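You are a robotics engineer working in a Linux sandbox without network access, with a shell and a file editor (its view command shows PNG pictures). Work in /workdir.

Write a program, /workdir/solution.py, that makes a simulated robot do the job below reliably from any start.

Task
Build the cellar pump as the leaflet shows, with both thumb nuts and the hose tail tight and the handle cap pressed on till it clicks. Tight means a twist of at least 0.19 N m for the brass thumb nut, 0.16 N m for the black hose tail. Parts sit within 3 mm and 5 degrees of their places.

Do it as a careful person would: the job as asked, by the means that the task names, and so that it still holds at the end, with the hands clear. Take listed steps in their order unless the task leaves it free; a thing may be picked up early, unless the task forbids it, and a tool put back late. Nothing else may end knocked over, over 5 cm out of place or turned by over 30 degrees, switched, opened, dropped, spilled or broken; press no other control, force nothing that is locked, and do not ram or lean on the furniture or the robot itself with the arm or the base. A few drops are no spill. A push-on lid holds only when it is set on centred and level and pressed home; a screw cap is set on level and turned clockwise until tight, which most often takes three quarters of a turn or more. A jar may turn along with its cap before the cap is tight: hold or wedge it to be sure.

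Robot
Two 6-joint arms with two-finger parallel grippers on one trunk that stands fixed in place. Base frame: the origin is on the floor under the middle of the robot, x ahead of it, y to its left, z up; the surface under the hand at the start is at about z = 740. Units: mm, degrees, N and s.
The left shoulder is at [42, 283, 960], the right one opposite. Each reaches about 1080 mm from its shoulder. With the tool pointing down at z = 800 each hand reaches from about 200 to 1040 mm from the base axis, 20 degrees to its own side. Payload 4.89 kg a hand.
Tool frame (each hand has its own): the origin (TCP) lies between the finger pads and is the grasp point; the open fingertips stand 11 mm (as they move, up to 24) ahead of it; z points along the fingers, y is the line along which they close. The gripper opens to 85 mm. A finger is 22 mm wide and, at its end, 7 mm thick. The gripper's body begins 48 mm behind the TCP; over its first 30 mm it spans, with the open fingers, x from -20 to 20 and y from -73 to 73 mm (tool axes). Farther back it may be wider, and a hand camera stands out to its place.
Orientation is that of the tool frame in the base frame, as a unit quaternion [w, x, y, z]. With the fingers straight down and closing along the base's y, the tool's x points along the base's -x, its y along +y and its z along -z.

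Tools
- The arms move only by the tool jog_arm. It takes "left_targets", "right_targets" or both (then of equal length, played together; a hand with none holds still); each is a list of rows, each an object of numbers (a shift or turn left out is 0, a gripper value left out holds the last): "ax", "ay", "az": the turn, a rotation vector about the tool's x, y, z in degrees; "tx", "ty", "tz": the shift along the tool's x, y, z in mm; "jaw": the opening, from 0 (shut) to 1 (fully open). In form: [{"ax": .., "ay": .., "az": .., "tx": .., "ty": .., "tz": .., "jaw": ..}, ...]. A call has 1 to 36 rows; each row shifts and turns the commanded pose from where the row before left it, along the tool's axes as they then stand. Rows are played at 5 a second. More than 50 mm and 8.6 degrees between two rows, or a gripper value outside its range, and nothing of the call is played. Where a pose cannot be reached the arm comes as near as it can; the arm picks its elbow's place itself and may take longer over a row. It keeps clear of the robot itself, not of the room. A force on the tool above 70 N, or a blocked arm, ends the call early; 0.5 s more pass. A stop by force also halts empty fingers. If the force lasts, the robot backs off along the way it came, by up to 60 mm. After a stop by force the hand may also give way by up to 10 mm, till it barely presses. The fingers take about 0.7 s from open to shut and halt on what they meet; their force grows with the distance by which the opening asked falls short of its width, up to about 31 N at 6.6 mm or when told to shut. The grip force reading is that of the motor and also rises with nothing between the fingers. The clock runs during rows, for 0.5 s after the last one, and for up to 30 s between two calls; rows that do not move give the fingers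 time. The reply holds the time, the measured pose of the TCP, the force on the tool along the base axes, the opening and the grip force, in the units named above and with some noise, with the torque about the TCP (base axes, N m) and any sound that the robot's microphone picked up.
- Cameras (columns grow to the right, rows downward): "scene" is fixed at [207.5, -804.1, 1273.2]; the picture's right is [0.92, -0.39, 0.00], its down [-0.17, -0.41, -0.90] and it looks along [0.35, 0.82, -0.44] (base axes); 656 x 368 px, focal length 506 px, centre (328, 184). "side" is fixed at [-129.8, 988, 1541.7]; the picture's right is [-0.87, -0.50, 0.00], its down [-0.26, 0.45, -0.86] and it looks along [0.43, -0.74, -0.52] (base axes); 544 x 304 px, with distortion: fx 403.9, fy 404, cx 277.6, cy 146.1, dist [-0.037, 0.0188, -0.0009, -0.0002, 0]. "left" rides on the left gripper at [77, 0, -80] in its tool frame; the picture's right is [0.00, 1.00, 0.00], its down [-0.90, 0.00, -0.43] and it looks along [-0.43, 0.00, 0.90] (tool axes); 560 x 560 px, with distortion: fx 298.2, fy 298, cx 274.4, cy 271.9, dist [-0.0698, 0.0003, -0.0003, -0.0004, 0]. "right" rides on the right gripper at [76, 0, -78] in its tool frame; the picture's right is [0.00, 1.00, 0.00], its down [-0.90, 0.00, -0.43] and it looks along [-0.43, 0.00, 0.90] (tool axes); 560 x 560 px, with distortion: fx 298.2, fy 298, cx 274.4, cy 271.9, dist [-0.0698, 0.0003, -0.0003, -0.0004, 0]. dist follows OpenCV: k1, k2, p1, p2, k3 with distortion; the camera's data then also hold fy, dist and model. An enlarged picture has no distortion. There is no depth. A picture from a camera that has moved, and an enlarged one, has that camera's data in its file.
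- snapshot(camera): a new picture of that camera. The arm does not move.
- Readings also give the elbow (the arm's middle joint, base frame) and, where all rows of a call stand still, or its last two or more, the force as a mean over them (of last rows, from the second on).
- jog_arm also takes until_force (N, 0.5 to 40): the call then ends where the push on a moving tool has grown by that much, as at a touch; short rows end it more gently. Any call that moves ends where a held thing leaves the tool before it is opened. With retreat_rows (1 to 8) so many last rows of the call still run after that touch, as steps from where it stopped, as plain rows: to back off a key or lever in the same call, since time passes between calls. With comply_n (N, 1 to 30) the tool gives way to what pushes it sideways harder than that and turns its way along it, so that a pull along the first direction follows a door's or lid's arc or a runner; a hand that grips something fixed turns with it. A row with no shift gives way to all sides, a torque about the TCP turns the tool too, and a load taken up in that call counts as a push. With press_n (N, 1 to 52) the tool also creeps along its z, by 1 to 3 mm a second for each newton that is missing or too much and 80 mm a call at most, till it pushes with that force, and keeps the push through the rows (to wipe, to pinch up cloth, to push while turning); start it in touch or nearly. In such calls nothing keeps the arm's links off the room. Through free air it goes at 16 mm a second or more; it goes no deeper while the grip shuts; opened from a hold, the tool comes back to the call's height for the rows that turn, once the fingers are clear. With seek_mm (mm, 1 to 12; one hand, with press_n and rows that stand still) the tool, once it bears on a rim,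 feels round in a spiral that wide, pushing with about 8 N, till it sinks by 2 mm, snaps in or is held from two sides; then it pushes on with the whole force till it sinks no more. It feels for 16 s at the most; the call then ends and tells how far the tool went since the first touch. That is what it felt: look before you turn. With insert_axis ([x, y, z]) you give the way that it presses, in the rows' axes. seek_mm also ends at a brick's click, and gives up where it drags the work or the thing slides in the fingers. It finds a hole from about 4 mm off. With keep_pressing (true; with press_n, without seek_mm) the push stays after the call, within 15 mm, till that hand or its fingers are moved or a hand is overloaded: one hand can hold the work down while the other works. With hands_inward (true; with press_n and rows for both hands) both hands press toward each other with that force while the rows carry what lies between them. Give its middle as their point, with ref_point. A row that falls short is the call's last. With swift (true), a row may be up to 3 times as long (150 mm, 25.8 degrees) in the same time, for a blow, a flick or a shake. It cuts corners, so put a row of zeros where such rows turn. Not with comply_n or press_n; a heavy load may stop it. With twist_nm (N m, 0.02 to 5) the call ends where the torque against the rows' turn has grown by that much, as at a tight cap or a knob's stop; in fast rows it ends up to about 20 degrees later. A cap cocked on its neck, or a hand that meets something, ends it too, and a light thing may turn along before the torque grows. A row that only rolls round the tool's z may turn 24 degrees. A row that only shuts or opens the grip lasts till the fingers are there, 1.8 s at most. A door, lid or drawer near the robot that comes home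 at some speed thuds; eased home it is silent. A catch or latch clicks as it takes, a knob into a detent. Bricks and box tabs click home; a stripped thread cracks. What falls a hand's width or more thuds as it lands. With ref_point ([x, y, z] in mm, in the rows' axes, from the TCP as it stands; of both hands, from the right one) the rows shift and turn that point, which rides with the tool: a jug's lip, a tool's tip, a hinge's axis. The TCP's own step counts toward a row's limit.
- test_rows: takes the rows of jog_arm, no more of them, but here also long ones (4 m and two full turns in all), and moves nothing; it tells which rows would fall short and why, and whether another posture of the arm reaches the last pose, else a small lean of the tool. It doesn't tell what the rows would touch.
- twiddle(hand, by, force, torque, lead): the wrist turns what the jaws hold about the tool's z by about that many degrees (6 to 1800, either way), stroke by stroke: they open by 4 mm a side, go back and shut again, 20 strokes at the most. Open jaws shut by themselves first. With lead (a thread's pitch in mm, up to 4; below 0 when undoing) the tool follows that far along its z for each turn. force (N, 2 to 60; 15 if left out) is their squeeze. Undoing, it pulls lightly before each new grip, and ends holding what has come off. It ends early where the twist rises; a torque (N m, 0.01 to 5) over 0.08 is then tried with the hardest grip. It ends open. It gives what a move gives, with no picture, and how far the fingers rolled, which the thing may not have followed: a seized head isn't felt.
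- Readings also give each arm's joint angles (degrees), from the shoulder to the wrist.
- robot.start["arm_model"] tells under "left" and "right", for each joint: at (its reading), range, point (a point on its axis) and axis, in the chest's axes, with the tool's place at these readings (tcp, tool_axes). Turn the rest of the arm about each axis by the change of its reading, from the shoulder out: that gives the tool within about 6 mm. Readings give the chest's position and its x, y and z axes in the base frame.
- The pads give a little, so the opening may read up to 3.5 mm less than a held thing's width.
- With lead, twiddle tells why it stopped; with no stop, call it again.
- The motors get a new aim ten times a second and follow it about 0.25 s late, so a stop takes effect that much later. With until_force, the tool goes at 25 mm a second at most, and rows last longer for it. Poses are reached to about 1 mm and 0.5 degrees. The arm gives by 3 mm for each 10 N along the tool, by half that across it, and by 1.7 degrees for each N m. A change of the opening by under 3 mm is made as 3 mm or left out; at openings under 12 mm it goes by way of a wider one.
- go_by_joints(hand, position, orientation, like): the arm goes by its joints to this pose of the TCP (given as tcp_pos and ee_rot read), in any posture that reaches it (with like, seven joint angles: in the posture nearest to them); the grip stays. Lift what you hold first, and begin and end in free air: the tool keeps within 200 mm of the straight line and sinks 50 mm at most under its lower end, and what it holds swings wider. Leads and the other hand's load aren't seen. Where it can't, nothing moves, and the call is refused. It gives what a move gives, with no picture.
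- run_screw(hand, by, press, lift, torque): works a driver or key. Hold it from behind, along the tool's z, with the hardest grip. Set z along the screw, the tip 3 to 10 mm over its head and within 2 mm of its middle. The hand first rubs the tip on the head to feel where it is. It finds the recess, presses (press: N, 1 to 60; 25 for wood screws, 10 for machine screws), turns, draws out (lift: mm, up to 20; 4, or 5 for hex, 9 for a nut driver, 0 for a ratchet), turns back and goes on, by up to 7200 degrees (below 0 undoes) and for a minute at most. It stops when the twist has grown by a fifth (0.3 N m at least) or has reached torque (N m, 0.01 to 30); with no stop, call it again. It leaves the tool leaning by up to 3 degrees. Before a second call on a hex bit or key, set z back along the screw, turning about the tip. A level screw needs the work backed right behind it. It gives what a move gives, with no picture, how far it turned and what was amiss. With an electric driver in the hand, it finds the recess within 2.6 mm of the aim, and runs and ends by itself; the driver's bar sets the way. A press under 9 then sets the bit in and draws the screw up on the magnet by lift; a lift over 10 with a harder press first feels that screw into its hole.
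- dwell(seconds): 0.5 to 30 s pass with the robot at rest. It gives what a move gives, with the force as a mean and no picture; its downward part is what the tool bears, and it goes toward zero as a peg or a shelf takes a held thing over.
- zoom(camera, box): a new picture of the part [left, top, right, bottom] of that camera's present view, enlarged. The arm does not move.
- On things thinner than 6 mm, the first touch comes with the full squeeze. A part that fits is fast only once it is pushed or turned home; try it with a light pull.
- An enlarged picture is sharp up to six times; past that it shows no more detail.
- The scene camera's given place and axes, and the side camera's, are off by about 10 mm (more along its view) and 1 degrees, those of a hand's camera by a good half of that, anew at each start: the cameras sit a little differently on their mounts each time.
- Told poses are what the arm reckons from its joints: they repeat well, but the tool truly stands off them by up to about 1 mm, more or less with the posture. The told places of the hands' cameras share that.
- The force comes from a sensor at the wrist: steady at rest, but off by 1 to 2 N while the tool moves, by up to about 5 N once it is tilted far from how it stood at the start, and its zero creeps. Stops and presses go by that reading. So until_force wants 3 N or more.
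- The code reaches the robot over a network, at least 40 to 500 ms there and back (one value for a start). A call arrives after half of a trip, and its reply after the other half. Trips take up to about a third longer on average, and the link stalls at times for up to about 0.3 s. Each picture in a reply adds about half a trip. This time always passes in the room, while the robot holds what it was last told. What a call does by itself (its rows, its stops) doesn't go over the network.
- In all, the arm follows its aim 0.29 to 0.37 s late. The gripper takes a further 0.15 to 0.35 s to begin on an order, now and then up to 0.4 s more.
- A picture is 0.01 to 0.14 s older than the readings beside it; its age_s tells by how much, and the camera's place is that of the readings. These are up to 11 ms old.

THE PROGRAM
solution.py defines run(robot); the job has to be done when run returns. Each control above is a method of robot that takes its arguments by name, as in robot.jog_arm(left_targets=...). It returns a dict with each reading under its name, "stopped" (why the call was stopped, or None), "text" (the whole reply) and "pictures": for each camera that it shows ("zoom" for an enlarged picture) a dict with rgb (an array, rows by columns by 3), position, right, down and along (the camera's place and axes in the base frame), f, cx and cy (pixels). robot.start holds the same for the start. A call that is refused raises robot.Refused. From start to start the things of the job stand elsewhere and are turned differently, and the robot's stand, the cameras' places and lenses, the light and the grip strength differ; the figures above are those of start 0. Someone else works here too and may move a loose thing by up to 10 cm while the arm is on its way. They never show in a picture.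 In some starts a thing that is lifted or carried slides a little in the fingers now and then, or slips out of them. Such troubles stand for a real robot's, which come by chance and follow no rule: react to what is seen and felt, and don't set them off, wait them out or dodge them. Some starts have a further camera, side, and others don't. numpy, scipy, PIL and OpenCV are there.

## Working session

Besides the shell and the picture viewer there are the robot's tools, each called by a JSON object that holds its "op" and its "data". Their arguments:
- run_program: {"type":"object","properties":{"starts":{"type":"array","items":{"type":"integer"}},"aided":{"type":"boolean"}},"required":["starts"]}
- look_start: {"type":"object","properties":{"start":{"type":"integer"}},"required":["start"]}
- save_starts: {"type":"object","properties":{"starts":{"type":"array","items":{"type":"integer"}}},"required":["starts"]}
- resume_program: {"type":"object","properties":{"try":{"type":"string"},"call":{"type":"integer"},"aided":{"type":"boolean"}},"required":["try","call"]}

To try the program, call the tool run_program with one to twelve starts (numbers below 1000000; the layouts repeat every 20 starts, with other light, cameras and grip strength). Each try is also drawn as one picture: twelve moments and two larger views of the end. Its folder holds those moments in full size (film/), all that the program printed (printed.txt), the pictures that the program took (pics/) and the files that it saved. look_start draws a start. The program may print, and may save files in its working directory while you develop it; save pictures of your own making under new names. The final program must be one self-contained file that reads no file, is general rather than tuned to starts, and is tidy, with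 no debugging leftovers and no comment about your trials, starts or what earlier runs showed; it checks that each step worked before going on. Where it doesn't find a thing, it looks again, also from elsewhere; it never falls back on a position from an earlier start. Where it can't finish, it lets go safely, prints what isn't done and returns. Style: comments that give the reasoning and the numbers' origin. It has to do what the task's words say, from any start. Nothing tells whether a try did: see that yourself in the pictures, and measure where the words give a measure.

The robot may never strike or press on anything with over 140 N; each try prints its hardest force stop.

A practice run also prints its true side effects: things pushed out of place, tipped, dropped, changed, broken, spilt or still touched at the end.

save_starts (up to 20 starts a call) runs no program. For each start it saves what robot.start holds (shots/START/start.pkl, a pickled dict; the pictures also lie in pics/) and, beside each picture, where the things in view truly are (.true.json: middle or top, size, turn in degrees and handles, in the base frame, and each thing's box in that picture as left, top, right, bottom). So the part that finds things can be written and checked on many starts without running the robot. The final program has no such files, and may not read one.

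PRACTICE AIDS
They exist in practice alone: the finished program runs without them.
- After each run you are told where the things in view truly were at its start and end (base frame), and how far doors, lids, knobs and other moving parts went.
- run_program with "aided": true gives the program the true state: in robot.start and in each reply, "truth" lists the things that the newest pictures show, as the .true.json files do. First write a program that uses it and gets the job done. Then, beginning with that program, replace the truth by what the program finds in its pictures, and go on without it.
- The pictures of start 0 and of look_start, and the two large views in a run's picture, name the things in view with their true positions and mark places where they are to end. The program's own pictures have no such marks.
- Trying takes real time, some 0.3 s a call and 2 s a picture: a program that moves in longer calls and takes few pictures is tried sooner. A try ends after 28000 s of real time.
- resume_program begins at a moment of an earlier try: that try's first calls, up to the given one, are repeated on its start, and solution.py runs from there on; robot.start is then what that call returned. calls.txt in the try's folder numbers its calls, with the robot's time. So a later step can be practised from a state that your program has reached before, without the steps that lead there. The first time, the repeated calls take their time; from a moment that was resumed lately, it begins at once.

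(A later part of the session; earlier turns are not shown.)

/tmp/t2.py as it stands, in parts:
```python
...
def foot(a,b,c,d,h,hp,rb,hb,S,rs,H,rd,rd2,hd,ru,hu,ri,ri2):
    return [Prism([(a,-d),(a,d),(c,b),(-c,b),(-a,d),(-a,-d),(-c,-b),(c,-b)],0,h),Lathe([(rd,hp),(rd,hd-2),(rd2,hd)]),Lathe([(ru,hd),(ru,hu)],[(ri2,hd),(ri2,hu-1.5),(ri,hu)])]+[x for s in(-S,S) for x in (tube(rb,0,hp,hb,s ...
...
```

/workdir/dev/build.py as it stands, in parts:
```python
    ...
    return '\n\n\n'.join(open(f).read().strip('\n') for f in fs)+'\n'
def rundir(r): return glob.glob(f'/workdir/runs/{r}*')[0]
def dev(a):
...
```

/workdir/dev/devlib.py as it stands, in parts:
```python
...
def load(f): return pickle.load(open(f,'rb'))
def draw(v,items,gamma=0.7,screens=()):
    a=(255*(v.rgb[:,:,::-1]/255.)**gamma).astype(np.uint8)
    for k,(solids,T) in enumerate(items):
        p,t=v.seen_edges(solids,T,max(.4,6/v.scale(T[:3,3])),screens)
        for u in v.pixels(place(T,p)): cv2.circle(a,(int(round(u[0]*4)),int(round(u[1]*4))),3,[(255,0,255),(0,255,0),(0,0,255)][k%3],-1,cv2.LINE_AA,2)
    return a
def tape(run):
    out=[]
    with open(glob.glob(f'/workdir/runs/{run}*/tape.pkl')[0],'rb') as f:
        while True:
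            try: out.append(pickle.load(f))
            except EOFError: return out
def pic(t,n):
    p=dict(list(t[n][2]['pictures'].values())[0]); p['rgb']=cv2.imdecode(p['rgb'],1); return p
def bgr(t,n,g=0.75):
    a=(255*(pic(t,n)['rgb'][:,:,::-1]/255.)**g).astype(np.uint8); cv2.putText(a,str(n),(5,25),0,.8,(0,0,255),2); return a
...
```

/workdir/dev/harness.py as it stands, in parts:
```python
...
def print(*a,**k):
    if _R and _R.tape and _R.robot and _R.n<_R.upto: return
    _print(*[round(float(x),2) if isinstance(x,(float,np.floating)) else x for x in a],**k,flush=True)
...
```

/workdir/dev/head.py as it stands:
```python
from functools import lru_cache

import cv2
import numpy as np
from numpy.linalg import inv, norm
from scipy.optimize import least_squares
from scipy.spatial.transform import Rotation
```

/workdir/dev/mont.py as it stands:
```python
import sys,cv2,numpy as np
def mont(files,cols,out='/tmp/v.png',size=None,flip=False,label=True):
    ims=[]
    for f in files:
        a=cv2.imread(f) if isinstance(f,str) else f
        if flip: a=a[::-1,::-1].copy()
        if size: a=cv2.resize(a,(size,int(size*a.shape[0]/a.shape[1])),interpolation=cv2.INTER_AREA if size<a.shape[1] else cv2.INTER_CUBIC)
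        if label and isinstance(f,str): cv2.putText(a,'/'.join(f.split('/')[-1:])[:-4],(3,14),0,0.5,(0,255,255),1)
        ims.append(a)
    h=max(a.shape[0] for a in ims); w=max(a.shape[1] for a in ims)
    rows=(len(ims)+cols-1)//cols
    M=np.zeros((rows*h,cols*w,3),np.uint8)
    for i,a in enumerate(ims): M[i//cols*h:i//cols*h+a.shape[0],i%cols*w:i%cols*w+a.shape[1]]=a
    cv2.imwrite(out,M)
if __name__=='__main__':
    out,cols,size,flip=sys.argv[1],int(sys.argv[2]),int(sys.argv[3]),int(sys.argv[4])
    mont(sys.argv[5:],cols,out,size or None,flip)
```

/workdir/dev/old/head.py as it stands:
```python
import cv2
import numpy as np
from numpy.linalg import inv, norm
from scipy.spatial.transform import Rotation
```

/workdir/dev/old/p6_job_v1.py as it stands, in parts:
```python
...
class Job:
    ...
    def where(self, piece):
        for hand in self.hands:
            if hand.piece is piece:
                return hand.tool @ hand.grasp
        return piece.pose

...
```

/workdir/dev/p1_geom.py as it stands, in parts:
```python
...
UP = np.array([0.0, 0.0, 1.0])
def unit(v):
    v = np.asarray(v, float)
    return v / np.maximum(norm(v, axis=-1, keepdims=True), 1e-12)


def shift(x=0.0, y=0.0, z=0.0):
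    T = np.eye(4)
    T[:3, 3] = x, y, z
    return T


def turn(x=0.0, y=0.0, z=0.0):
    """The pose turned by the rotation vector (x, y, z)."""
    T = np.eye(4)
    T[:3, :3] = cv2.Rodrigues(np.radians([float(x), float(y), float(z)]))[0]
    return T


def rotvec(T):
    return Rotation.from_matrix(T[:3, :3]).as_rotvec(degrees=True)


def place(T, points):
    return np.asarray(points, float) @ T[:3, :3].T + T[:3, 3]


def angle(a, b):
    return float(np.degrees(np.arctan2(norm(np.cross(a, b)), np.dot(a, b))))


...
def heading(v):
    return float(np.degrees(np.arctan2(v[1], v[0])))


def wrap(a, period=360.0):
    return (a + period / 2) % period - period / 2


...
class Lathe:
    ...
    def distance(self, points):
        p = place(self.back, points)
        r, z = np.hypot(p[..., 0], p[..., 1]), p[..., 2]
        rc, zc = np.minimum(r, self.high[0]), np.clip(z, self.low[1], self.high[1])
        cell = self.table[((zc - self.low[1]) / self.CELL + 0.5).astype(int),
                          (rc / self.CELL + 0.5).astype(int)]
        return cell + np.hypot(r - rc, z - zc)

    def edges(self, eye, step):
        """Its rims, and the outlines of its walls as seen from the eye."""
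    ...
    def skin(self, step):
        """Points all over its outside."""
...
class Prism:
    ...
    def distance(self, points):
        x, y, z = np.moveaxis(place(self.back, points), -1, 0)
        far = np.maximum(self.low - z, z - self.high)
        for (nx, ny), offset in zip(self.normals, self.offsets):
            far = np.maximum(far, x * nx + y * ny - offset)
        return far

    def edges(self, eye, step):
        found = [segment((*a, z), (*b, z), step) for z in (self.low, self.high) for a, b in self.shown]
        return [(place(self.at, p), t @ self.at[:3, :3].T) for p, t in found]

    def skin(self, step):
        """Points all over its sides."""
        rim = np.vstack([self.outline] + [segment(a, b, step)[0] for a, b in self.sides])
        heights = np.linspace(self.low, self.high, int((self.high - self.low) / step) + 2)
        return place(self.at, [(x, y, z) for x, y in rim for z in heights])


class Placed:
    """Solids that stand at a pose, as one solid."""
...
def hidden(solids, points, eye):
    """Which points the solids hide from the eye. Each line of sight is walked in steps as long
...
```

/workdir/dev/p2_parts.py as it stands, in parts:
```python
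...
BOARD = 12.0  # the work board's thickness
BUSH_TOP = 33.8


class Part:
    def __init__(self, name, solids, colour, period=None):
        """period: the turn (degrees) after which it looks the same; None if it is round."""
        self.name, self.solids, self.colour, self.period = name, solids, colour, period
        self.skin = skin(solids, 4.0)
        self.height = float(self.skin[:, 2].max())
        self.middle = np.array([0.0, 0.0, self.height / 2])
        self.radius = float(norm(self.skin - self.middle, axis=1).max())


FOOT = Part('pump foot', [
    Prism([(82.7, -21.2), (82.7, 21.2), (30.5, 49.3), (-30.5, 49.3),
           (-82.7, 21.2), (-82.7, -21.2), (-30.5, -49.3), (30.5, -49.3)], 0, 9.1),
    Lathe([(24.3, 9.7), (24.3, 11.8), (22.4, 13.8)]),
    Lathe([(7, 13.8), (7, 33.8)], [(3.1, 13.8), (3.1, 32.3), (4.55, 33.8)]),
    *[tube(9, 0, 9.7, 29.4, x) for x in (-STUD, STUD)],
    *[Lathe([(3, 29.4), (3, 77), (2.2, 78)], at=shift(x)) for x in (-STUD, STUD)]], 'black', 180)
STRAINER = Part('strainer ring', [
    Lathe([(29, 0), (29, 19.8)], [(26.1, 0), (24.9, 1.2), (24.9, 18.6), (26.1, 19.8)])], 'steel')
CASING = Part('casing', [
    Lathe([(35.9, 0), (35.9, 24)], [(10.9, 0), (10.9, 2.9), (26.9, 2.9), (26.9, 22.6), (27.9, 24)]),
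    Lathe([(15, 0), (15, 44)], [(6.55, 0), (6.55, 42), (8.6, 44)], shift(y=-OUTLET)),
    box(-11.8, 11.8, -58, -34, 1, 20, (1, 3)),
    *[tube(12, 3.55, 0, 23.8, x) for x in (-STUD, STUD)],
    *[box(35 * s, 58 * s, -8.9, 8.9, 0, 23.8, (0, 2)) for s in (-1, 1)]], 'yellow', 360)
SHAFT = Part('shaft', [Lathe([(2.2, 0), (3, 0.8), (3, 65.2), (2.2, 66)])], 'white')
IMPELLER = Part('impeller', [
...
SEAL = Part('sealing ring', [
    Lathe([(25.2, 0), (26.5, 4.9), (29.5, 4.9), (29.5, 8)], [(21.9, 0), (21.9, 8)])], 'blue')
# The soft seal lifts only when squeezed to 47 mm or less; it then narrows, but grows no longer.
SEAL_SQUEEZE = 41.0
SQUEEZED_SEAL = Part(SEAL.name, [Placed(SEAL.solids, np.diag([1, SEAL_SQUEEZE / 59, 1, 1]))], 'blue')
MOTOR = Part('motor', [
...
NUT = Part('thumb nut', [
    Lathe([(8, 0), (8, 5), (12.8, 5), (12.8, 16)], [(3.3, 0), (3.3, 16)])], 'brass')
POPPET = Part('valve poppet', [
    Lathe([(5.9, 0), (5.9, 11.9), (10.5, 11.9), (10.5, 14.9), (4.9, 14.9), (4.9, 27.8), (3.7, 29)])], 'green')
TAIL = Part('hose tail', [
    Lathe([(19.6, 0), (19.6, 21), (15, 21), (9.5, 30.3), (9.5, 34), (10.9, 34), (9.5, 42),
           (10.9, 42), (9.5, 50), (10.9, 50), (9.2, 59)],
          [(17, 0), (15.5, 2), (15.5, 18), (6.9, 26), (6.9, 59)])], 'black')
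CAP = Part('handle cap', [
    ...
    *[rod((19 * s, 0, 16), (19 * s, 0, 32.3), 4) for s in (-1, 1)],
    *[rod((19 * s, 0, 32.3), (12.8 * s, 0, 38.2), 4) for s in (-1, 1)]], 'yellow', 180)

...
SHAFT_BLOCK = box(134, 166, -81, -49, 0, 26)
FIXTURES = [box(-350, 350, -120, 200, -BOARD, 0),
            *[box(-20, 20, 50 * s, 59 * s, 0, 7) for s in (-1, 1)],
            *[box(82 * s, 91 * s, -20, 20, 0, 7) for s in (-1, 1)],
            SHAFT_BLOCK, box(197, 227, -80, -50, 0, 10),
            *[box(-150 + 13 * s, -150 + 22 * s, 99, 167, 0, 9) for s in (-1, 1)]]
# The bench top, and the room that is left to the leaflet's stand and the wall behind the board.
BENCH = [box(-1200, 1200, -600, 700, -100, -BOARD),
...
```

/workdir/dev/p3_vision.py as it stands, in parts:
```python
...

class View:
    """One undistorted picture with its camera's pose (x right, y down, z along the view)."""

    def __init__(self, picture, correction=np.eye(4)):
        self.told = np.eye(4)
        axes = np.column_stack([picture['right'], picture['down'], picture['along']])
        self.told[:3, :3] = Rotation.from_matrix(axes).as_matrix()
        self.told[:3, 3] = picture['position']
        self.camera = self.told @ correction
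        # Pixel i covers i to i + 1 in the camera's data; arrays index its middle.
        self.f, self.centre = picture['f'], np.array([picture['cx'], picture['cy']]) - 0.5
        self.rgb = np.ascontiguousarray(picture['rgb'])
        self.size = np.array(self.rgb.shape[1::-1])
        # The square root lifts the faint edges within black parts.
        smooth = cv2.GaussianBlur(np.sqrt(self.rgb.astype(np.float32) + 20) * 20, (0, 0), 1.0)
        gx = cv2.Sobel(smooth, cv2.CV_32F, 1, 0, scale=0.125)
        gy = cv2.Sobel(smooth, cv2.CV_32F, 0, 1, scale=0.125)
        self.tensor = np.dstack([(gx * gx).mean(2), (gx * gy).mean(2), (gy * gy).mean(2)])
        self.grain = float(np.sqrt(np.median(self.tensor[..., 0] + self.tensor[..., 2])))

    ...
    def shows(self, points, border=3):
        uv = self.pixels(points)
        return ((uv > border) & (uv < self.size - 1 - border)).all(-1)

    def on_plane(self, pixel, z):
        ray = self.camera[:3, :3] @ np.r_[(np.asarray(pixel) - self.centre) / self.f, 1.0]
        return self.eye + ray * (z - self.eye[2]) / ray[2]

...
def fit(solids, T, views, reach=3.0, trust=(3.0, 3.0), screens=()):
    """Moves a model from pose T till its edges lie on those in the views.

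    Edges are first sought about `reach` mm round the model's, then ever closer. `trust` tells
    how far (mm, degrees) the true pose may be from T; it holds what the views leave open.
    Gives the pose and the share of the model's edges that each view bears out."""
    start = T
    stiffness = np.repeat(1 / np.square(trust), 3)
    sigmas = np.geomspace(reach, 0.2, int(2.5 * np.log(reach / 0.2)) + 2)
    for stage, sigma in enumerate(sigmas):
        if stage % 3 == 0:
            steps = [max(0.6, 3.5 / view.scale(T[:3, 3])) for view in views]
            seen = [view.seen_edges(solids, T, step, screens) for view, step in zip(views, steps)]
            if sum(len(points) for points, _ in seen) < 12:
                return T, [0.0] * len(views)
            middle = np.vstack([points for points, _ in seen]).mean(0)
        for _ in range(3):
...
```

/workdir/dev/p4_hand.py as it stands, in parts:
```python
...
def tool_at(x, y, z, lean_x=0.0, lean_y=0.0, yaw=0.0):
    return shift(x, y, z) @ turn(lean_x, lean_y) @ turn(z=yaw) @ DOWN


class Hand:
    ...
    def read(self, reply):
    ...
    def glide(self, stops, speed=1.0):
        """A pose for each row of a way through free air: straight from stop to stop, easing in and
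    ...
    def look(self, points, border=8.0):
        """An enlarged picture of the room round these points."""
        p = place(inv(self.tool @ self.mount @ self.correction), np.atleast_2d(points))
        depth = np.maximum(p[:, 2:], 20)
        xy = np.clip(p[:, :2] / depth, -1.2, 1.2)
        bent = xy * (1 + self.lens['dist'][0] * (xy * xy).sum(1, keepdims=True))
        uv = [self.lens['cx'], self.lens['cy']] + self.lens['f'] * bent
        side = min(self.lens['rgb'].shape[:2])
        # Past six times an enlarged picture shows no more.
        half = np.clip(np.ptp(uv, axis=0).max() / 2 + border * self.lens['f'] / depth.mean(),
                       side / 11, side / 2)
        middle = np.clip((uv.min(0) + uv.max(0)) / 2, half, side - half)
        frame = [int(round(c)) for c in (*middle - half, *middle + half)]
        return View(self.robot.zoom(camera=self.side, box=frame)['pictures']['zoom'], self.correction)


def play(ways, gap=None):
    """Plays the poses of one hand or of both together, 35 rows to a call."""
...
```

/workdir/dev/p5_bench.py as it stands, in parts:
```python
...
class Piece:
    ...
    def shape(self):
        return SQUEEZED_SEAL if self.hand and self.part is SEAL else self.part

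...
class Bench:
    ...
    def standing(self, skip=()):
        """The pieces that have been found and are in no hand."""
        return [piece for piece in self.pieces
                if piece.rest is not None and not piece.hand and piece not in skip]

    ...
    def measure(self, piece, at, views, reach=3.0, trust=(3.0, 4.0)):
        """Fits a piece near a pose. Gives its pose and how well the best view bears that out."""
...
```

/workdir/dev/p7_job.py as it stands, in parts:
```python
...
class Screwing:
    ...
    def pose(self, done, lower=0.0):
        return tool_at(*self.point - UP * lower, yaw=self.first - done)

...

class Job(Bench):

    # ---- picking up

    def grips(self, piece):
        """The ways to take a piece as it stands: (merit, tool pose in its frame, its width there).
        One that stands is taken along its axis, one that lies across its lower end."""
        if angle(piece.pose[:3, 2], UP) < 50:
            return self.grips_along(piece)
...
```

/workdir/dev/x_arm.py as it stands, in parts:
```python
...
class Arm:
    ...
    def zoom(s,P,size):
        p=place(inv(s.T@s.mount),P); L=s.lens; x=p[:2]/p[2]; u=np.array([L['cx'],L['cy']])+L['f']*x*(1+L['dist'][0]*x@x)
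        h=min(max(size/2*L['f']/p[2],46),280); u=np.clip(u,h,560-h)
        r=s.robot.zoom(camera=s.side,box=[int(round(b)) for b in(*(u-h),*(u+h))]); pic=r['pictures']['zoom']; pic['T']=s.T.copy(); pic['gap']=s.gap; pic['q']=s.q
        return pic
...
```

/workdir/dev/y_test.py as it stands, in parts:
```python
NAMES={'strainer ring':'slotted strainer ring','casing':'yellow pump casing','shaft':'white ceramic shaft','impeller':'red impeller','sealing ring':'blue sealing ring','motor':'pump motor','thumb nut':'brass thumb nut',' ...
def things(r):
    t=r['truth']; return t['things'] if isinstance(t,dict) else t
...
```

View /tmp/v.png

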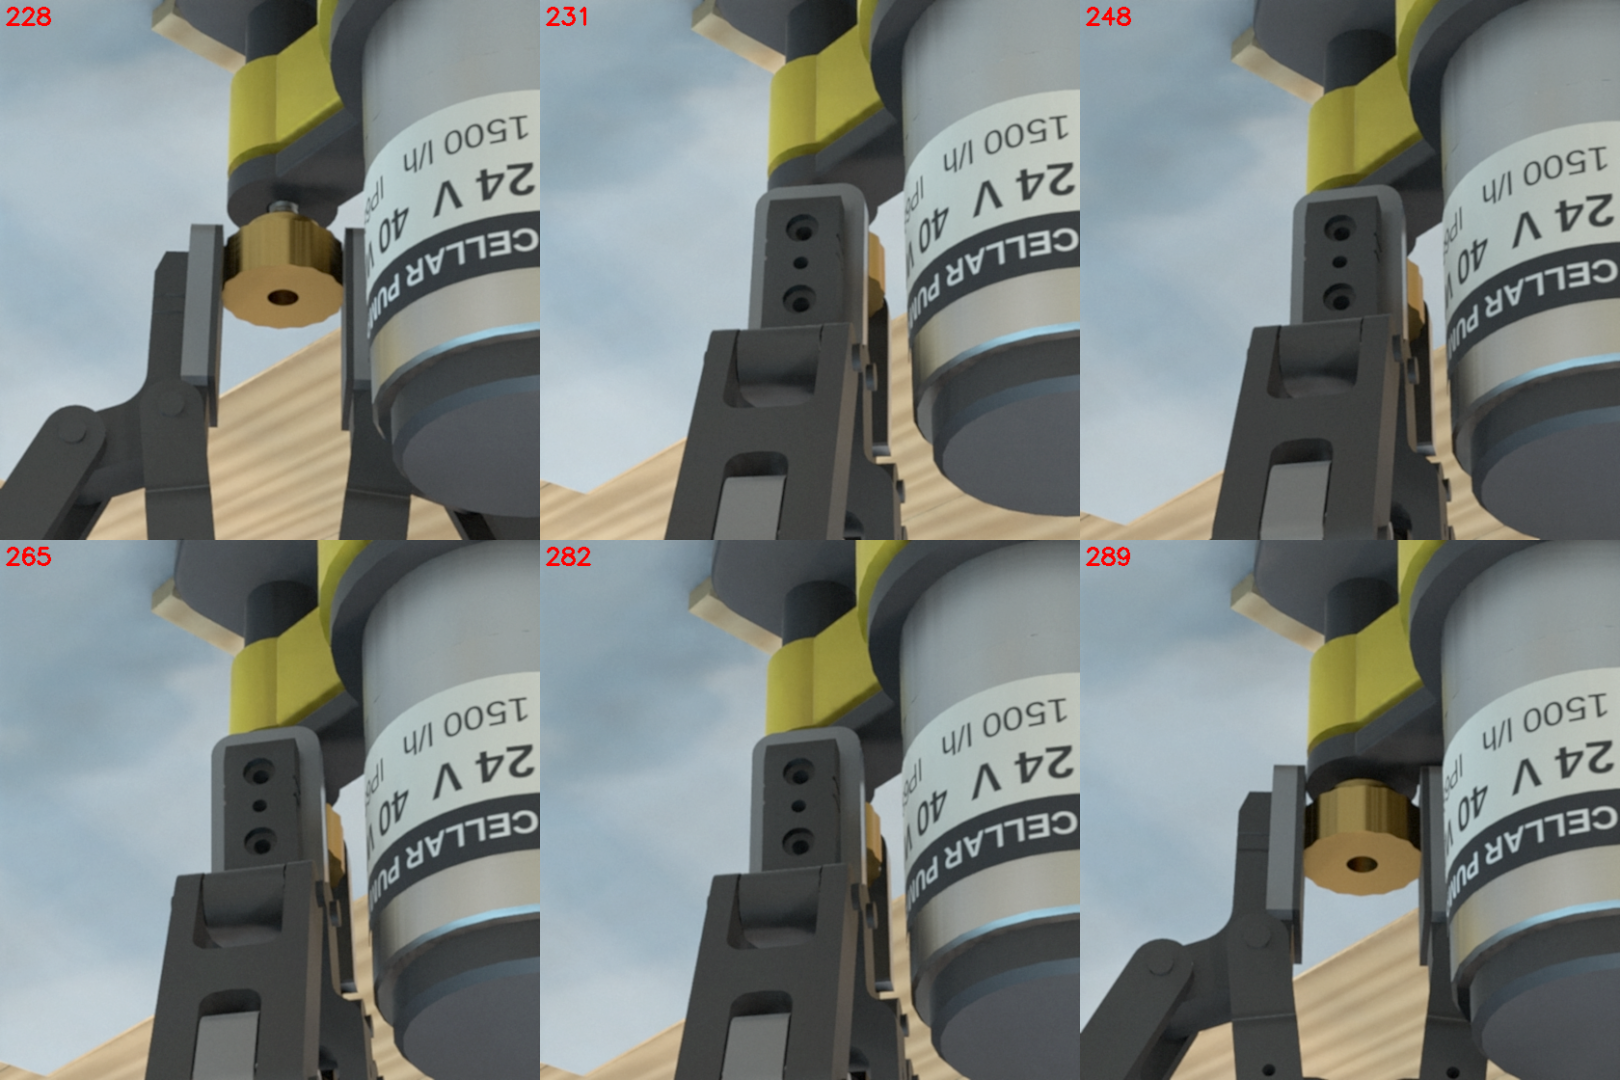

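```bash
cd /workdir; sed -i "s#glob.glob(f'/workdir/runs/{run}\*/tape.pkl')\[0\]#sorted(glob.glob(f'/workdir/runs/{run}*/tape.pkl'),key=len)[0]#" dev/devlib.py
sed -i "s#return glob.glob(f'/workdir/runs/{r}\*')\[0\]#return sorted(glob.glob(f'/workdir/runs/{r}*'),key=len)[0]#" dev/build.py
python3 - <<'E'
exec(open('/workdir/dev/devlib.py').read())
ims=[]
for k in (0,5,10):
    t=tape(f'015_start{k}')
    ims+=[bgr(t,n,1) for n in (2,3,10,11)]
print(t[2][2].keys(), pic(t,2)['f'])
mont(ims,4,size=450)
E
```

```text
dict_keys(['stopped', 'text', '1.48 times; it has an f, cx and cy of its own', 'truth', 'pictures']) 442.8
```

View /tmp/v.png

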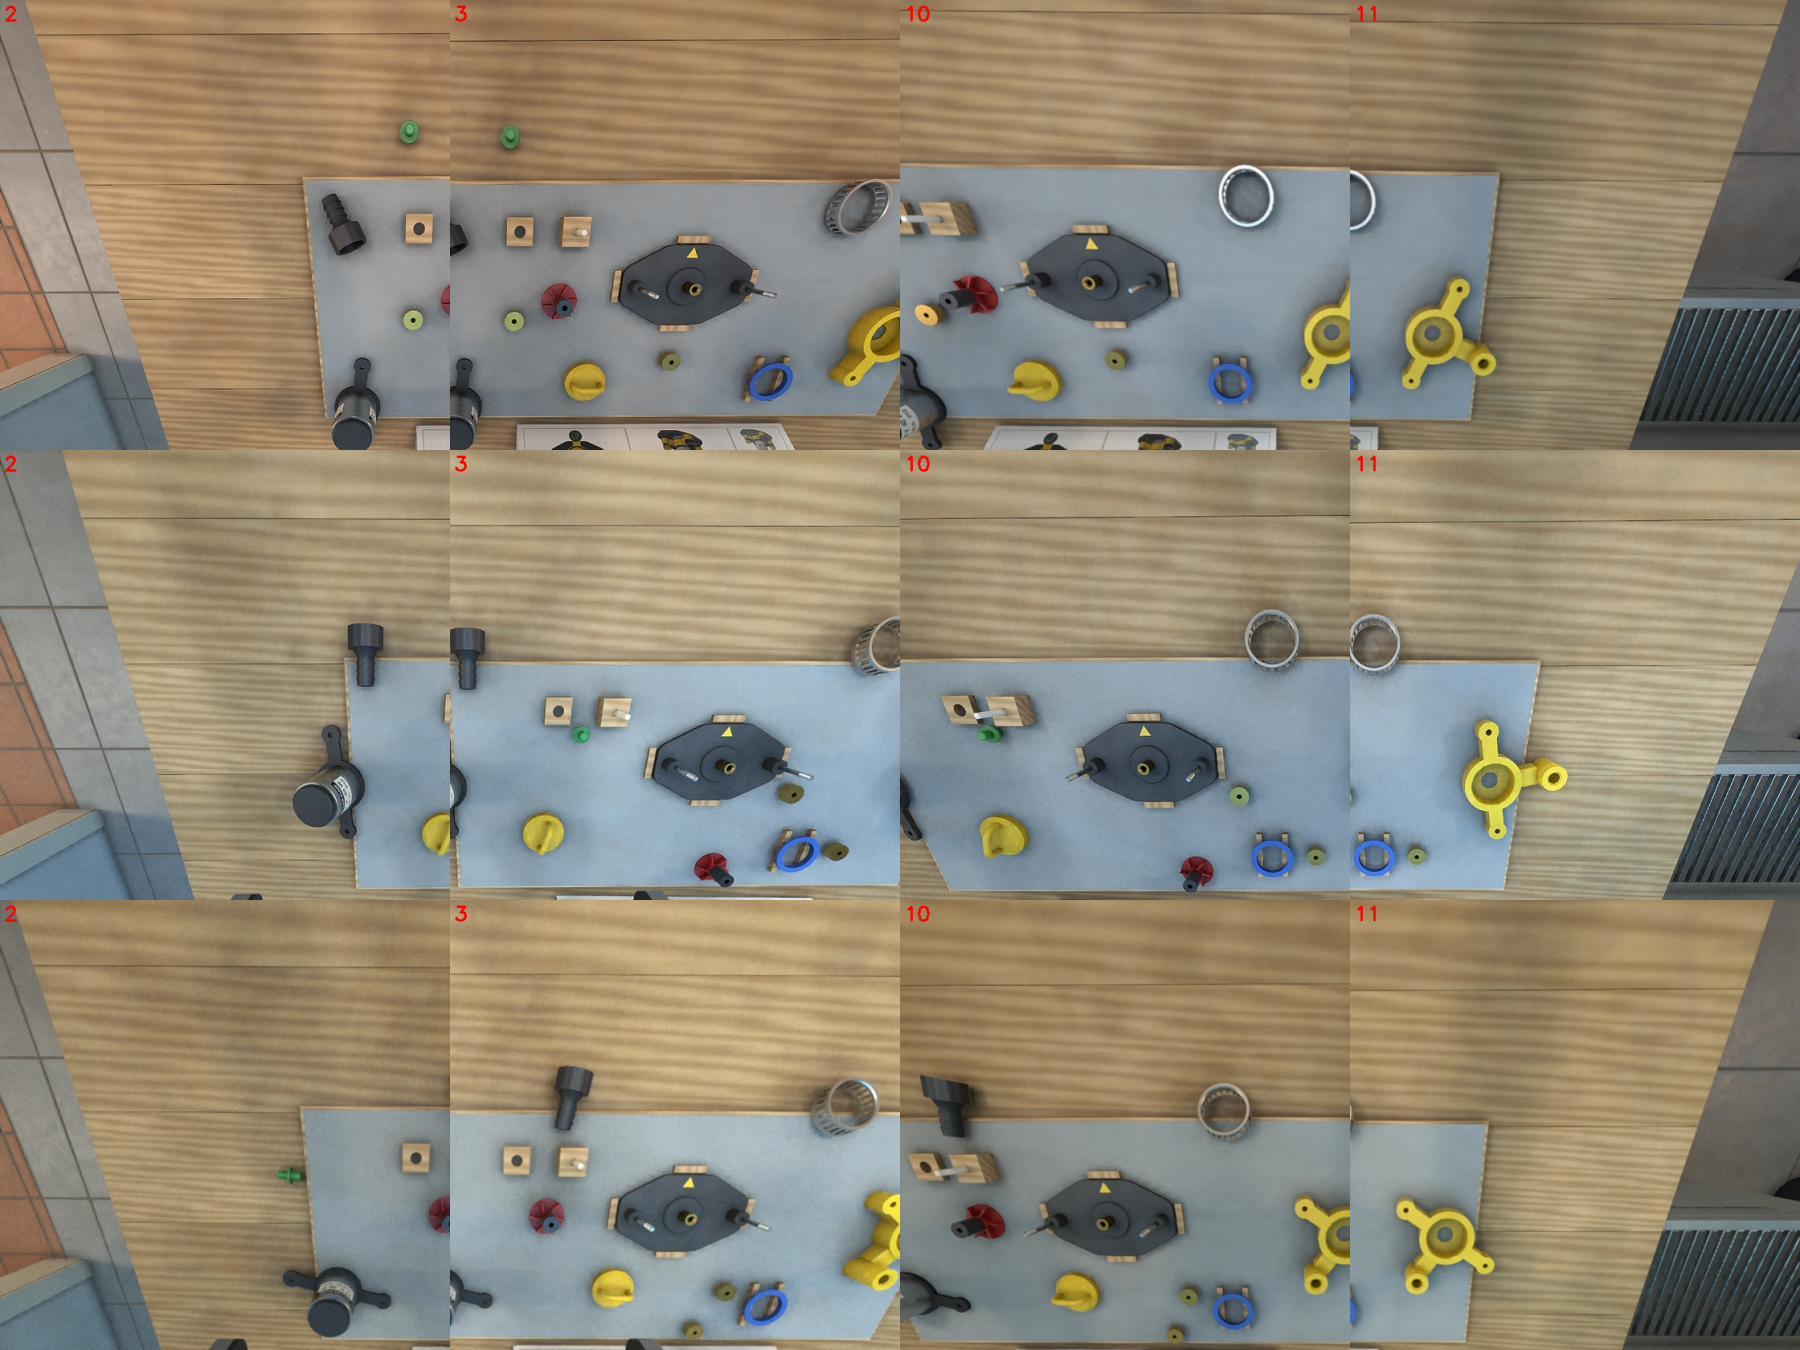

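```bash
cd /workdir; cat > /tmp/c.py <<'E'
exec(open('/workdir/dev/devlib.py').read())
KS=(0,2,3,5,10,11,12,13,16,19)
import collections
st=collections.defaultdict(list)
loc={'yellow pump casing':(0,23.5,2),'yellow handle cap':(0,18,-6),'red impeller':(0,17,-15),'blue sealing ring':(26,0,4),'green valve poppet':(0,0,0),'brass thumb nut':(0,0,3),'black hose tail':(0,0,0),'pump foot':(0,-40,-29),'pump work board':(60,100,-7),'pump motor':(0,0,44)}
for k in range(20):
    s=load(f'/workdir/shots/{k}/start.pkl')
    import json
    for cam in ('left','right'):
        p=s['pictures'][cam]; hsv=cv2.cvtColor(cv2.blur(np.ascontiguousarray(p['rgb']),(3,3)).astype(np.float32)/255,cv2.COLOR_RGB2HSV)
        med=np.median(hsv[:300,:,2])
        for t in json.load(open(f'/workdir/shots/{k}/pics/000_{cam}.true.json'))['things']:
            l,tp,r,b=t['box']
            if b>320 or l<5 or r>555 or t['name'] in('pump leaflet','pump work board'): continue
            px=hsv[tp:b+1,l:r+1].reshape(-1,3)
            n=t['name']
            if 'yellow' in n: m=(px[:,0]>44)&(px[:,0]<80)&(px[:,1]>.55)
            elif 'red' in n: m=((px[:,0]<20)|(px[:,0]>320))&(px[:,1]>.3)
            elif 'blue' in n: m=(px[:,0]>200)&(px[:,0]<250)&(px[:,1]>.45)
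            elif 'green' in n: m=(px[:,0]>90)&(px[:,0]<175)&(px[:,1]>.3)
            elif 'brass' in n: m=(px[:,0]>20)&(px[:,0]<100)&(px[:,1]>.25)
            elif 'strainer' in n or 'shaft' in n: continue
            else: m=px[:,2]<np.percentile(px[:,2],30)
            if m.sum()>3:
                q=px[m].copy(); q[:,0]=wrap(q[:,0]-100)+100
                st[n].append(np.r_[np.median(q,0),np.median(q[:,2])/med,m.mean()])
        px=hsv[:300].reshape(-1,3)
        for n,m in (('board',(px[:,0]>150)&(px[:,0]<260)&(px[:,1]<.45)&(px[:,2]>.3)),('wood',(px[:,0]>15)&(px[:,0]<60)&(px[:,1]>.2))):
            st[n].append(np.r_[np.median(px[m],0),np.median(px[m][:,2])/med,m.mean()])
        st['wood95'].append(np.r_[np.percentile(px[m],95,axis=0),0,0])
for n,v in st.items():
    v=np.array(v); print(f'{n:22s}',len(v),'min',v.min(0),'med',np.median(v,0),'max',v.max(0))
E
python3 /tmp/c.py
```

```text
Traceback (most recent call last):
  File "/tmp/c.py", line 13, in <module>
    l,tp,r,b=t['box']
             ~^^^^^^^
KeyError: 'box'
```

```bash
cd /workdir; sed -i "s/l,tp,r,b=t\['box'\]/l,tp,r,b=t.get('box',(0,0,0,0))/" /tmp/c.py; python3 /tmp/c.py
```

```text
Traceback (most recent call last):
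  File "/tmp/c.py", line 23, in <module>
    else: m=px[:,2]<np.percentile(px[:,2],30)
                    ~~~~~~~~~~~~~^^^^^^^^^^^^
IndexError: index -1 is out of bounds for axis 0 with size 0
```

```bash
cd /workdir; sed -i "s/if b>320 or l<5/if b>320 or tp<2 or l<5/" /tmp/c.py; python3 /tmp/c.py 2>&1 | tail -14
```

```text
yellow pump casing     15 min [47.84  0.61  0.64  1.04  0.09] med [51.15  0.66  0.74  1.16  0.33] max [55.53  0.72  0.89  1.46  0.4 ]
brass thumb nut        42 min [41.31  0.33  0.32  0.53  0.43] med [54.86  0.42  0.46  0.76  0.57] max [81.82  0.54  0.87  1.11  0.76]
board                  40 min [180.     0.04   0.5    0.91   0.08] med [202.97   0.11   0.6    0.99   0.32] max [223.64   0.26   0.83   1.19   0.49]
wood                   40 min [28.16  0.23  0.5   0.94  0.26] med [35.43  0.35  0.62  1.02  0.57] max [43.45  0.4   0.81  1.08  0.86]
wood95                 40 min [32.46  0.31  0.58  0.    0.  ] med [39.94  0.42  0.72  0.    0.  ] max [56.87  0.69  0.94  0.    0.  ]
red impeller           14 min [-9.71  0.46  0.34  0.55  0.39] med [-6.43  0.53  0.38  0.67  0.47] max [-3.67  0.66  0.5   0.78  0.51]
green valve poppet     20 min [114.74   0.37   0.36   0.65   0.49] med [133.41   0.45   0.48   0.8    0.6 ] max [149.31   0.54   0.64   0.91   0.73]
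black hose tail        17 min [12.    0.05  0.13  0.23  0.27] med [120.     0.09   0.18   0.3    0.29] max [216.     0.15   0.25   0.36   0.3 ]
yellow handle cap      11 min [44.63  0.66  0.66  1.04  0.38] med [48.43  0.71  0.73  1.25  0.62] max [53.09  0.75  0.87  1.41  0.69]
blue sealing ring      13 min [218.55   0.61   0.58   1.03   0.36] med [220.83   0.64   0.68   1.12   0.41] max [223.64   0.68   0.91   1.31   0.46]
pump foot              13 min [198.     0.1    0.24   0.43   0.27] med [208.89   0.16   0.27   0.46   0.28] max [216.92   0.34   0.36   0.5    0.3 ]
pump motor             5 min [203.33   0.11   0.2    0.37   0.28] med [207.     0.24   0.22   0.41   0.29] max [220.     0.28   0.29   0.46   0.3 ]
```

```bash
cd /workdir/dev; python3 - <<'E'
s=open('p3_vision.py').read()
s=s.replace('''    `trust` tells''','XX')
s=s.replace("    stiffness = np.repeat(1 / np.square(trust), 3)\n","    stiffness = 1 / np.square(np.concatenate([np.broadcast_to(each, 3) for each in trust]))\n")
s=s.replace("how far (mm, degrees) the true pose may be from T; it holds what the views leave open.","how far (mm, degrees; one number or one for each base axis) the true pose may be from T, and\n    holds what the views leave open.")
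s+='''

# Hue (degrees), saturation, and brightness against the picture's median, each from and to. They
# are wide, for any light; the wood has hues of 28 to 43 and a saturation of 0.4 at most.
COLOURS = {'yellow': (40, 70, 0.5, 1, 0.3, 9), 'brass': (28, 100, 0.22, 1, 0.2, 9),
           'red': (335, 375, 0.3, 1, 0.1, 9), 'green': (95, 170, 0.25, 1, 0.2, 9),
           'blue': (205, 240, 0.45, 1, 0.3, 9), 'black': (0, 360, 0, 0.5, 0, 0.65),
           'steel': (0, 360, 0, 0.33, 0.4, 9), 'white': (0, 360, 0, 0.25, 0.8, 9)}


@lru_cache(maxsize=None)
def outline(part, azimuth, elevation):
    """A part's visible edge points and their directions, as seen from afar."""
    eye = part.middle + place(turn(z=azimuth) @ turn(y=-elevation), [450, 0, 0])
    points, tangents = edges(part.solids, eye, max(2.0, part.radius / 8))
    seen = ~hidden(part.solids, points, eye)
    return points[seen], tangents[seen]


class Sketch:
    """A view at about a pixel to the millimetre, as maps of colours and of edges in eight
    directions, over which the outline of a part can be slid."""

    def __init__(self, view, point):
        self.view, self.shrink = view, min(1.0, 1.1 / view.scale(point))
        rgb = cv2.resize(view.rgb, None, fx=self.shrink, fy=self.shrink, interpolation=cv2.INTER_AREA)
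        self.size = np.array(rgb.shape[1::-1])
        self.hsv = cv2.cvtColor(cv2.blur(rgb, (2, 2)).astype(np.float32) / 255, cv2.COLOR_RGB2HSV)
        self.hsv[..., 2] /= np.percentile(self.hsv[..., 2], 60)
        xx, xy, yy = np.moveaxis(gradients(rgb, 0.8), -1, 0)
        floor = 2 * np.sqrt(np.median(xx + yy)) + 2.5
        maps = []
        for a in np.arange(8) * np.pi / 8:
            across = np.maximum(xx * np.cos(a) ** 2 + xy * np.sin(2 * a) + yy * np.sin(a) ** 2, 0)
            edge = np.maximum(np.sqrt(across) - 1.2 * np.sqrt(np.maximum(xx + yy - across, 0)), 0) ** 2
            maps.append(cv2.GaussianBlur(cv2.dilate(edge / (edge + floor ** 2), np.ones((3, 3))), (0, 0), 1.0))
        # Clutter, which has edges every way, counts for less.
        self.maps = np.array(maps) - 0.5 * np.mean(maps, axis=0)
        self.masks = {}

    def pixels(self, points):
        return (self.view.pixels(points) + 0.5) * self.shrink - 0.5

    def mask(self, colour):
        if colour not in self.masks:
            hue0, hue1, sat0, sat1, value0, value1 = COLOURS[colour]
            hue, sat, value = np.moveaxis(self.hsv, -1, 0)
            self.masks[colour] = (((hue - hue0) % 360 <= hue1 - hue0) & (sat >= sat0) & (sat <= sat1)
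                                  & (value >= value0) & (value <= value1)).astype(np.float32)
        return self.masks[colour]

    def area(self, colour, point, reach):
        """How many square mm of this colour show within `reach` of a point."""
        scale = self.view.scale(point) * self.shrink
        (u0, v0), (u1, v1) = (np.maximum(self.pixels(point) + way * reach * scale, 0).astype(int) for way in (-1, 1))
        return self.mask(colour)[v0:v1, u0:u1].sum() / scale ** 2

    def slide(self, part, T, reach):
        """Slides a part from pose T by up to `reach` mm, on the level, to where its outline and its
        colour suit the picture best. Gives a mark for that (up to about 0.6) and the pose."""
        sight = place(inv(T), self.view.eye) - part.middle
        azimuth, elevation = heading(sight), 10 * round(9 - angle(sight, UP) / 10)
        if part.period:
            points, tangents = outline(part, 20 * round(azimuth % part.period / 20), elevation)
            facing = T @ turn(z=azimuth - azimuth % part.period)
        else:
            points, tangents = outline(part, 0, elevation)
            facing = T @ turn(z=azimuth)
        points, middle = place(facing, points), place(T, part.middle)
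        normals = self.view.normals(points, tangents @ facing[:3, :3].T)
        directions = np.round(np.arctan2(normals[:, 1], normals[:, 0]) * 8 / np.pi).astype(int) % 8
        scale = self.view.scale(middle) * self.shrink
        steps = np.arange(-round(reach * scale), round(reach * scale) + 1, 2 if reach > 8 else 1)

        def spread(points):
            u, v = np.round(self.pixels(points)).astype(int).T
            return (np.clip(v[:, None, None] + steps[:, None], 0, self.size[1] - 1),
                    np.clip(u[:, None, None] + steps, 0, self.size[0] - 1))

        colour = self.mask(part.colour)[spread(place(T, part.skin[::len(part.skin) // 30 + 1]))].mean(0)
        marks = self.maps[(directions[:, None, None], *spread(points))].mean(0) * np.minimum(1, 0.2 + colour / part.share)
        row, column = np.unravel_index(marks.argmax(), marks.shape)
        moved = self.view.on_plane(self.view.pixels(middle) + steps[[column, row]] / self.shrink, middle[2])
        T = shift(*moved - middle) @ T
        return marks.max() * self.view.shows(place(T, part.skin[::10]), 0).mean() ** 2, T


def search(part, sketches, spots, poses, keep=4):
    """The likeliest poses of a part near these spots, the best first, as (mark, pose).
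    poses(spot) tells how it may lie there."""
    found = []
    for sketch in sketches:
        for spot in spots[sketch.view.shows(spots, 0)]:
            if sketch.area(part.colour, spot + part.middle, 20 + part.radius / 2) > 0.25 * part.share * part.area:
                found += [(*sketch.slide(part, T, 20), sketch) for T in poses(spot)]
    found.sort(key=lambda each: -each[0])
    best = []
    for _, T, sketch in found:
        if all(norm(place(T, part.middle) - place(other, part.middle)) > 15 or angle(T[:3, 2], other[:3, 2]) > 40
               for _, other in best):
            best.append(sketch.slide(part, T, 6))
            if len(best) == 2 * keep:
                break
    return sorted(best, key=lambda each: -each[0])[:keep]
'''
a=s.index("        # The square root lifts"); b=s.index("        self.grain =")
s=s[:a]+"        self.tensor = gradients(self.rgb, 1.0)\n"+s[b:]
s=s.replace('''class View:''','''def gradients(rgb, blur):
    """The products xx, xy and yy of a picture's slopes. The root lifts the faint edges within black parts."""
    smooth = cv2.GaussianBlur(np.sqrt(rgb.astype(np.float32) + 20) * 20, (0, 0), blur)
    gx = cv2.Sobel(smooth, cv2.CV_32F, 1, 0, scale=0.125)
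    gy = cv2.Sobel(smooth, cv2.CV_32F, 0, 1, scale=0.125)
    return np.dstack([(gx * gx).mean(2), (gx * gy).mean(2), (gy * gy).mean(2)])


class View:''')
open('p3_vision.py','w').write(s)
s=open('p2_parts.py').read()
s=s.replace('''    def __init__(self, name, solids, colour, period=None):
        """period: the turn (degrees) after which it looks the same; None if it is round."""
        self.name, self.solids, self.colour, self.period = name, solids, colour, period
''','''    def __init__(self, name, solids, colour, area, period=None, share=0.8):
        """area: the square mm that it covers from above, and share: how much of it has its colour.
        period: the turn (degrees) after which it looks the same; None if it is round."""
        self.name, self.solids, self.colour, self.period = name, solids, colour, period
        self.area, self.share = area, share
''')
for a,b in [("], 'black', 180)\nSTRAINER","], 'black', 12000, 180)\nSTRAINER"),("'steel')","'steel', 700, share=0.5)"),("'yellow', 360)","'yellow', 6000, 360)"),("'white')","'white', 100, share=0.4)"),
 ("'red')","'red', 1700, share=0.45)"),("8)])], 'blue')","8)])], 'blue', 1200)"),("1, 1]))], 'blue')","1, 1]))], 'blue', 850)"),("'black', 180)\nNUT","'black', 5000, 180, 0.6)\nNUT"),
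 ("'brass')","'brass', 480)"),("'green')","'green', 340)"),("59)])], 'black')","59)])], 'black', 1500)"),("'yellow', 180)","'yellow', 2600, 180)")]:
    assert a in s,a; s=s.replace(a,b)
s=s.replace("# The bench top, and the room",'''

def ground(points, blocks):
    """The height of the bench, or of the highest of these blocks, under each point."""
    return np.max([np.where(block.distance(points * [1, 1, 0] + UP * block.high) < 0.01, block.high, -BOARD)
                   for block in blocks], axis=0)


# The bench top, and the room''')
open('p2_parts.py','w').write(s)
E
cat > p6_find.py <<'E'
# ------------------------------------------------------------------ finding the parts


class Finder(Bench):
    """Finds the foot and the loose parts in pictures from the hands."""

    def overview(self, x, y):
        """Four pictures of the bench, from both hands high over either side of this place."""
        play({hand: hand.glide([shift(z=max(0, TABLE + 250 - hand.tool[2, 3])) @ hand.tool,
                                tool_at(x, y + 240 * hand.sign, TABLE + 380)]) for hand in self.hands})
        return [hand.picture([left, 20, left + 310, 330]) for hand in self.hands for left in (20, 230)]

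    def find_foot(self, views):
        spots = np.array([(x, y, TABLE + BOARD) for x in range(400, 921, 40) for y in range(-320, 321, 40)])
        sketches = [Sketch(view, view.on_plane(view.size / 2, TABLE)) for view in views]
        best = 0.35, None
        for _, T in search(FOOT, sketches, spots, lambda spot: [shift(*spot) @ turn(z=a) for a in range(0, 180, 10)], 2):
            for sketch in sketches:
                if sketch.view.shows(place(T, FOOT.skin)).all():
                    fitted, (support,) = fit(FOOT.solids, T, [sketch.view], 6.0, (10.0, (1, 1, 8)))
                    ends = [fitted, fitted @ turn(z=180)]
                    arrows = [sketch.area('yellow', place(end, ARROW), 10) for end in ends]
                    log('  foot', fitted[:3, 3], rotvec(fitted), support, arrows)
                    if support > best[0] and max(arrows) > 20 + 2 * min(arrows):
                        best = support, ends[int(np.argmax(arrows))]
        return best[1]

    def resting(self, part, spot, anyhow):
        """The poses in which a part may rest at a spot: as laid out, or fallen anyhow."""
        x, y, _ = local = place(inv(self.foot), spot)
        spins = np.arange(0, part.period or 1, 10)
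        turns = [turn(z=spin) for spin in spins]
        # Near the board's edge a part may lean outward, with one side on the bench.
        outward = local - np.clip(local, [-310, -80, -99], [310, 160, 99])
        if 0 < norm(outward) < 90:
            turns += [turn(*tilt * unit(np.cross(UP, outward))) @ each for tilt in (11, 22) for each in turns]
        if part is TAIL or anyhow:
            turns += [turn(y=180) @ turn(z=spin) for spin in spins]
            turns += [turn(z=way) @ turn(y=tilt) @ turn(z=spin) for way in range(0, 360, 15)
                      for tilt in (72, 90, 108) for spin in range(0, part.period or 1, 60)]
        few = part.skin[::len(part.skin) // 80 + 1]
        blocks = [block for block in FIXTURES if block.distance(local * [1, 1, 0]) < part.radius
                  and not (part is SHAFT and block is SHAFT_BLOCK)] or FIXTURES[:1]
        poses = []
        for each in turns:
            T = shift(x, y) @ each @ shift(*-part.middle)
            points = place(T, few)
            poses.append(self.foot @ shift(z=(ground(points, blocks[:1] if part not in (SEAL,) else blocks) - points[:, 2]).max()) @ T)
        return poses

    def sounds_right(self, piece, T):
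        """Whether a piece could be at this pose: not within the bench or another thing, nor aloft."""
        points = place(T, piece.part.skin)
        taken = [Placed(other.part.solids, other.rest) for other in self.standing([piece])]
        return (distance(taken + [Placed(FOOT.solids, self.foot)], points) < 0).mean() < 0.15

    def find(self, piece, sketches, near=None, anyhow=False):
        """Seeks a loose piece, all over the bench or within 140 mm of a point. Gives the share of
        its edges that the pictures bear out, and its pose."""
        part = piece.part
        spots = place(self.foot, [(x, y, 0) for x in range(-560, 561, 40) for y in range(-305, 220, 40)])
        if near is not None:
            spots = spots[norm((spots - near)[:, :2], axis=1) < 140]
        others = [(other.part, other.rest) for other in self.standing([piece])] + [(FOOT, self.foot)]
        for other, T in others:
            if other.colour == part.colour or part is NUT:
                spots = spots[distance(other.solids, place(inv(T), spots)) > max(0, part.radius - 28)]
        best = 0.0, None
        for mark, T in search(part, sketches, spots, lambda spot: self.resting(part, spot, anyhow)):
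            if mark < 0.12 or not self.sounds_right(piece, T):
                continue
            views = [sketch.view for sketch in sketches if sketch.view.shows(place(T, part.skin)).mean() > 0.9]
            T, support = self.measure(piece, T, views, 4.0, (5.0, 8.0))
            log('    mark', mark)
            best = max(best, (support * mark, T), key=lambda each: each[0])
        return best
E
python3 - <<'E'
s=open('/workdir/dev/p2_parts.py').read()
s=s.replace("BUSH_TOP = 33.8\n","BUSH_TOP = 33.8\nARROW = np.array([0.0, -35.0, 9.7])  # the yellow arrow on the foot\nTABLE = 740.0  # about the height of the bench top, as the task gives it\n")
open('/workdir/dev/p2_parts.py','w').write(s)
s=open('/workdir/dev/p4_hand.py').read()
s=s.replace('''        frame = [int(round(c)) for c in (*middle - half, *middle + half)]
        return View(self.robot.zoom(camera=self.side, box=frame)['pictures']['zoom'], self.correction)
''','''        return self.picture([int(round(c)) for c in (*middle - half, *middle + half)])

    def picture(self, frame):
        return View(self.robot.zoom(camera=self.side, box=frame)['pictures']['zoom'], self.correction)
''')
open('/workdir/dev/p4_hand.py','w').write(s)
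E
sed -i 's/class Job(Bench)/class Job(Finder)/' p7_job.py
cat > /tmp/d.py <<'E'
exec(open('/workdir/dev/devlib.py').read()); exec(open('/workdir/dev/y_test.py').read())
V=len(sys.argv)>2
def log(*a):
    if V: print(*[round(float(x),2) if isinstance(x,(float,np.floating)) else x for x in a])
ims=[]
for k in map(int,sys.argv[1].split(',')):
    t=tape(f'015_start{k}')
    class R: pass
    r=R(); r.start=dict(t[0][2]); r.start['pictures']={c:{**p,'rgb':cv2.imdecode(p['rgb'],1)} for c,p in r.start['pictures'].items()}
    job=Job(r)
    for h in job.hands: h.read(t[1][2])
    th=things(r.start); f=[x for x in th if x['name']=='pump foot'][0]; true=shift(*f['centre'][:2],752)@turn(z=-90)
    views=[View(pic(t,n)) for n in (2,3,10,11)]
    t0=time.process_time(); foot=job.find_foot(views); print('==',k,'foot',None if foot is None else ((foot[:3,3]-true[:3,3]),rotvec(foot@inv(true))),round(time.process_time()-t0,1))
    job.foot=true
    for a,b in ((1,0),(2,3)):   # stand-in for the calibration
        T,s=fit(FOOT.solids,true,[views[a]],8,(8,.3)); T,s=fit(FOOT.solids,T,[views[a]],2,(8,.3))
        d=shift(*true[:3,3]-T[:3,3])
        for v in (views[a],views[b]): v.camera=d@v.camera
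    sk=[Sketch(v,v.on_plane(v.size/2,TABLE)) for v in views]
    out=[]
    for p in sorted(job.pieces,key=lambda p:-p.part.area):
        t0=time.process_time(); s,T=job.find(p,sk); p.rest=T
        if T is None: out.append(f'{p.name[:6]} NONE'); continue
        c=place(T,p.part.middle+[0,-23.5*(p.part is CASING),0]); x=min([x for x in th if x['name']==NAMES[p.name]],key=lambda x:norm(x['centre']-c))
        e=norm(x['centre']-c); out.append(f"{p.name[:6]} {s:.2f} e{e:.0f}{'!!!' if e>10 else ''} t{angle(T[:3,2],UP):.0f}/{x['tilt']} {time.process_time()-t0:.1f}s")
    print(' | '.join(out))
    ims+=[draw(v,[(p.part.solids,p.rest) for p in job.standing()],1) for v in views]
mont(ims[:8],4,size=480)
E
python3 /tmp/d.py 0,2,3,5,10,11,12,13,16,19
```

```text
== 0 foot (array([-0.86,  5.63,  8.21]), array([ 0.56, -0.63, -0.8 ])) 2.1
casing 0.29 e3 t1/0 3.6s | motor 0.27 e4 t1/0 5.2s | handle 0.29 e3 t3/0 0.9s | impell 0.28 e1 t2/0 0.2s | hose t 0.22 e3 t104/104 7.7s | sealin 0.47 e4 t2/0 0.2s | strain 0.51 e3 t5/0 0.9s | thumb  0.48 e1 t6/0 0.7s | thumb  0.43 e2 t3/0 0.6s | valve  0.27 e11!!! t2/0 0.1s | shaft 0.18 e166!!! t3/0 0.5s
== 2 foot (array([1.01, 5.25, 5.48]), array([ 0.65, -0.16,  0.23])) 2.0
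casing 0.37 e3 t1/0 2.3s | motor 0.26 e2 t0/0 4.8s | handle 0.38 e3 t1/0 0.5s | impell 0.37 e1 t1/0 0.2s | hose t 0.24 e3 t112/113 7.2s | sealin 0.54 e2 t1/0 0.2s | strain 0.53 e2 t1/0 0.8s | thumb  0.50 e2 t2/0 0.7s | thumb  0.42 e2 t2/0 0.6s | valve  0.22 e7 t1/0 0.1s | shaft 0.17 e6 t3/0 0.5s
== 3 foot (array([ 0.6 ,  3.39, -3.81]), array([ 0.22, -0.26,  0.18])) 1.3Traceback (most recent call last):
  File "/tmp/d.py", line 23, in <module>
    t0=time.process_time(); s,T=job.find(p,sk); p.rest=T
                                ~~~~~~~~^^^^^^
  File "/workdir/dev/p6_find.py", line 73, in find
    T, support = self.measure(piece, T, views, 4.0, (5.0, 8.0))
                 ~~~~~~~~~~~~^^^^^^^^^^^^^^^^^^^^^^^^^^^^^^^^^^
  File "/workdir/dev/p5_bench.py", line 154, in measure
    return T, max(support)
              ~~~^^^^^^^^^
ValueError: max() iterable argument is empty
```

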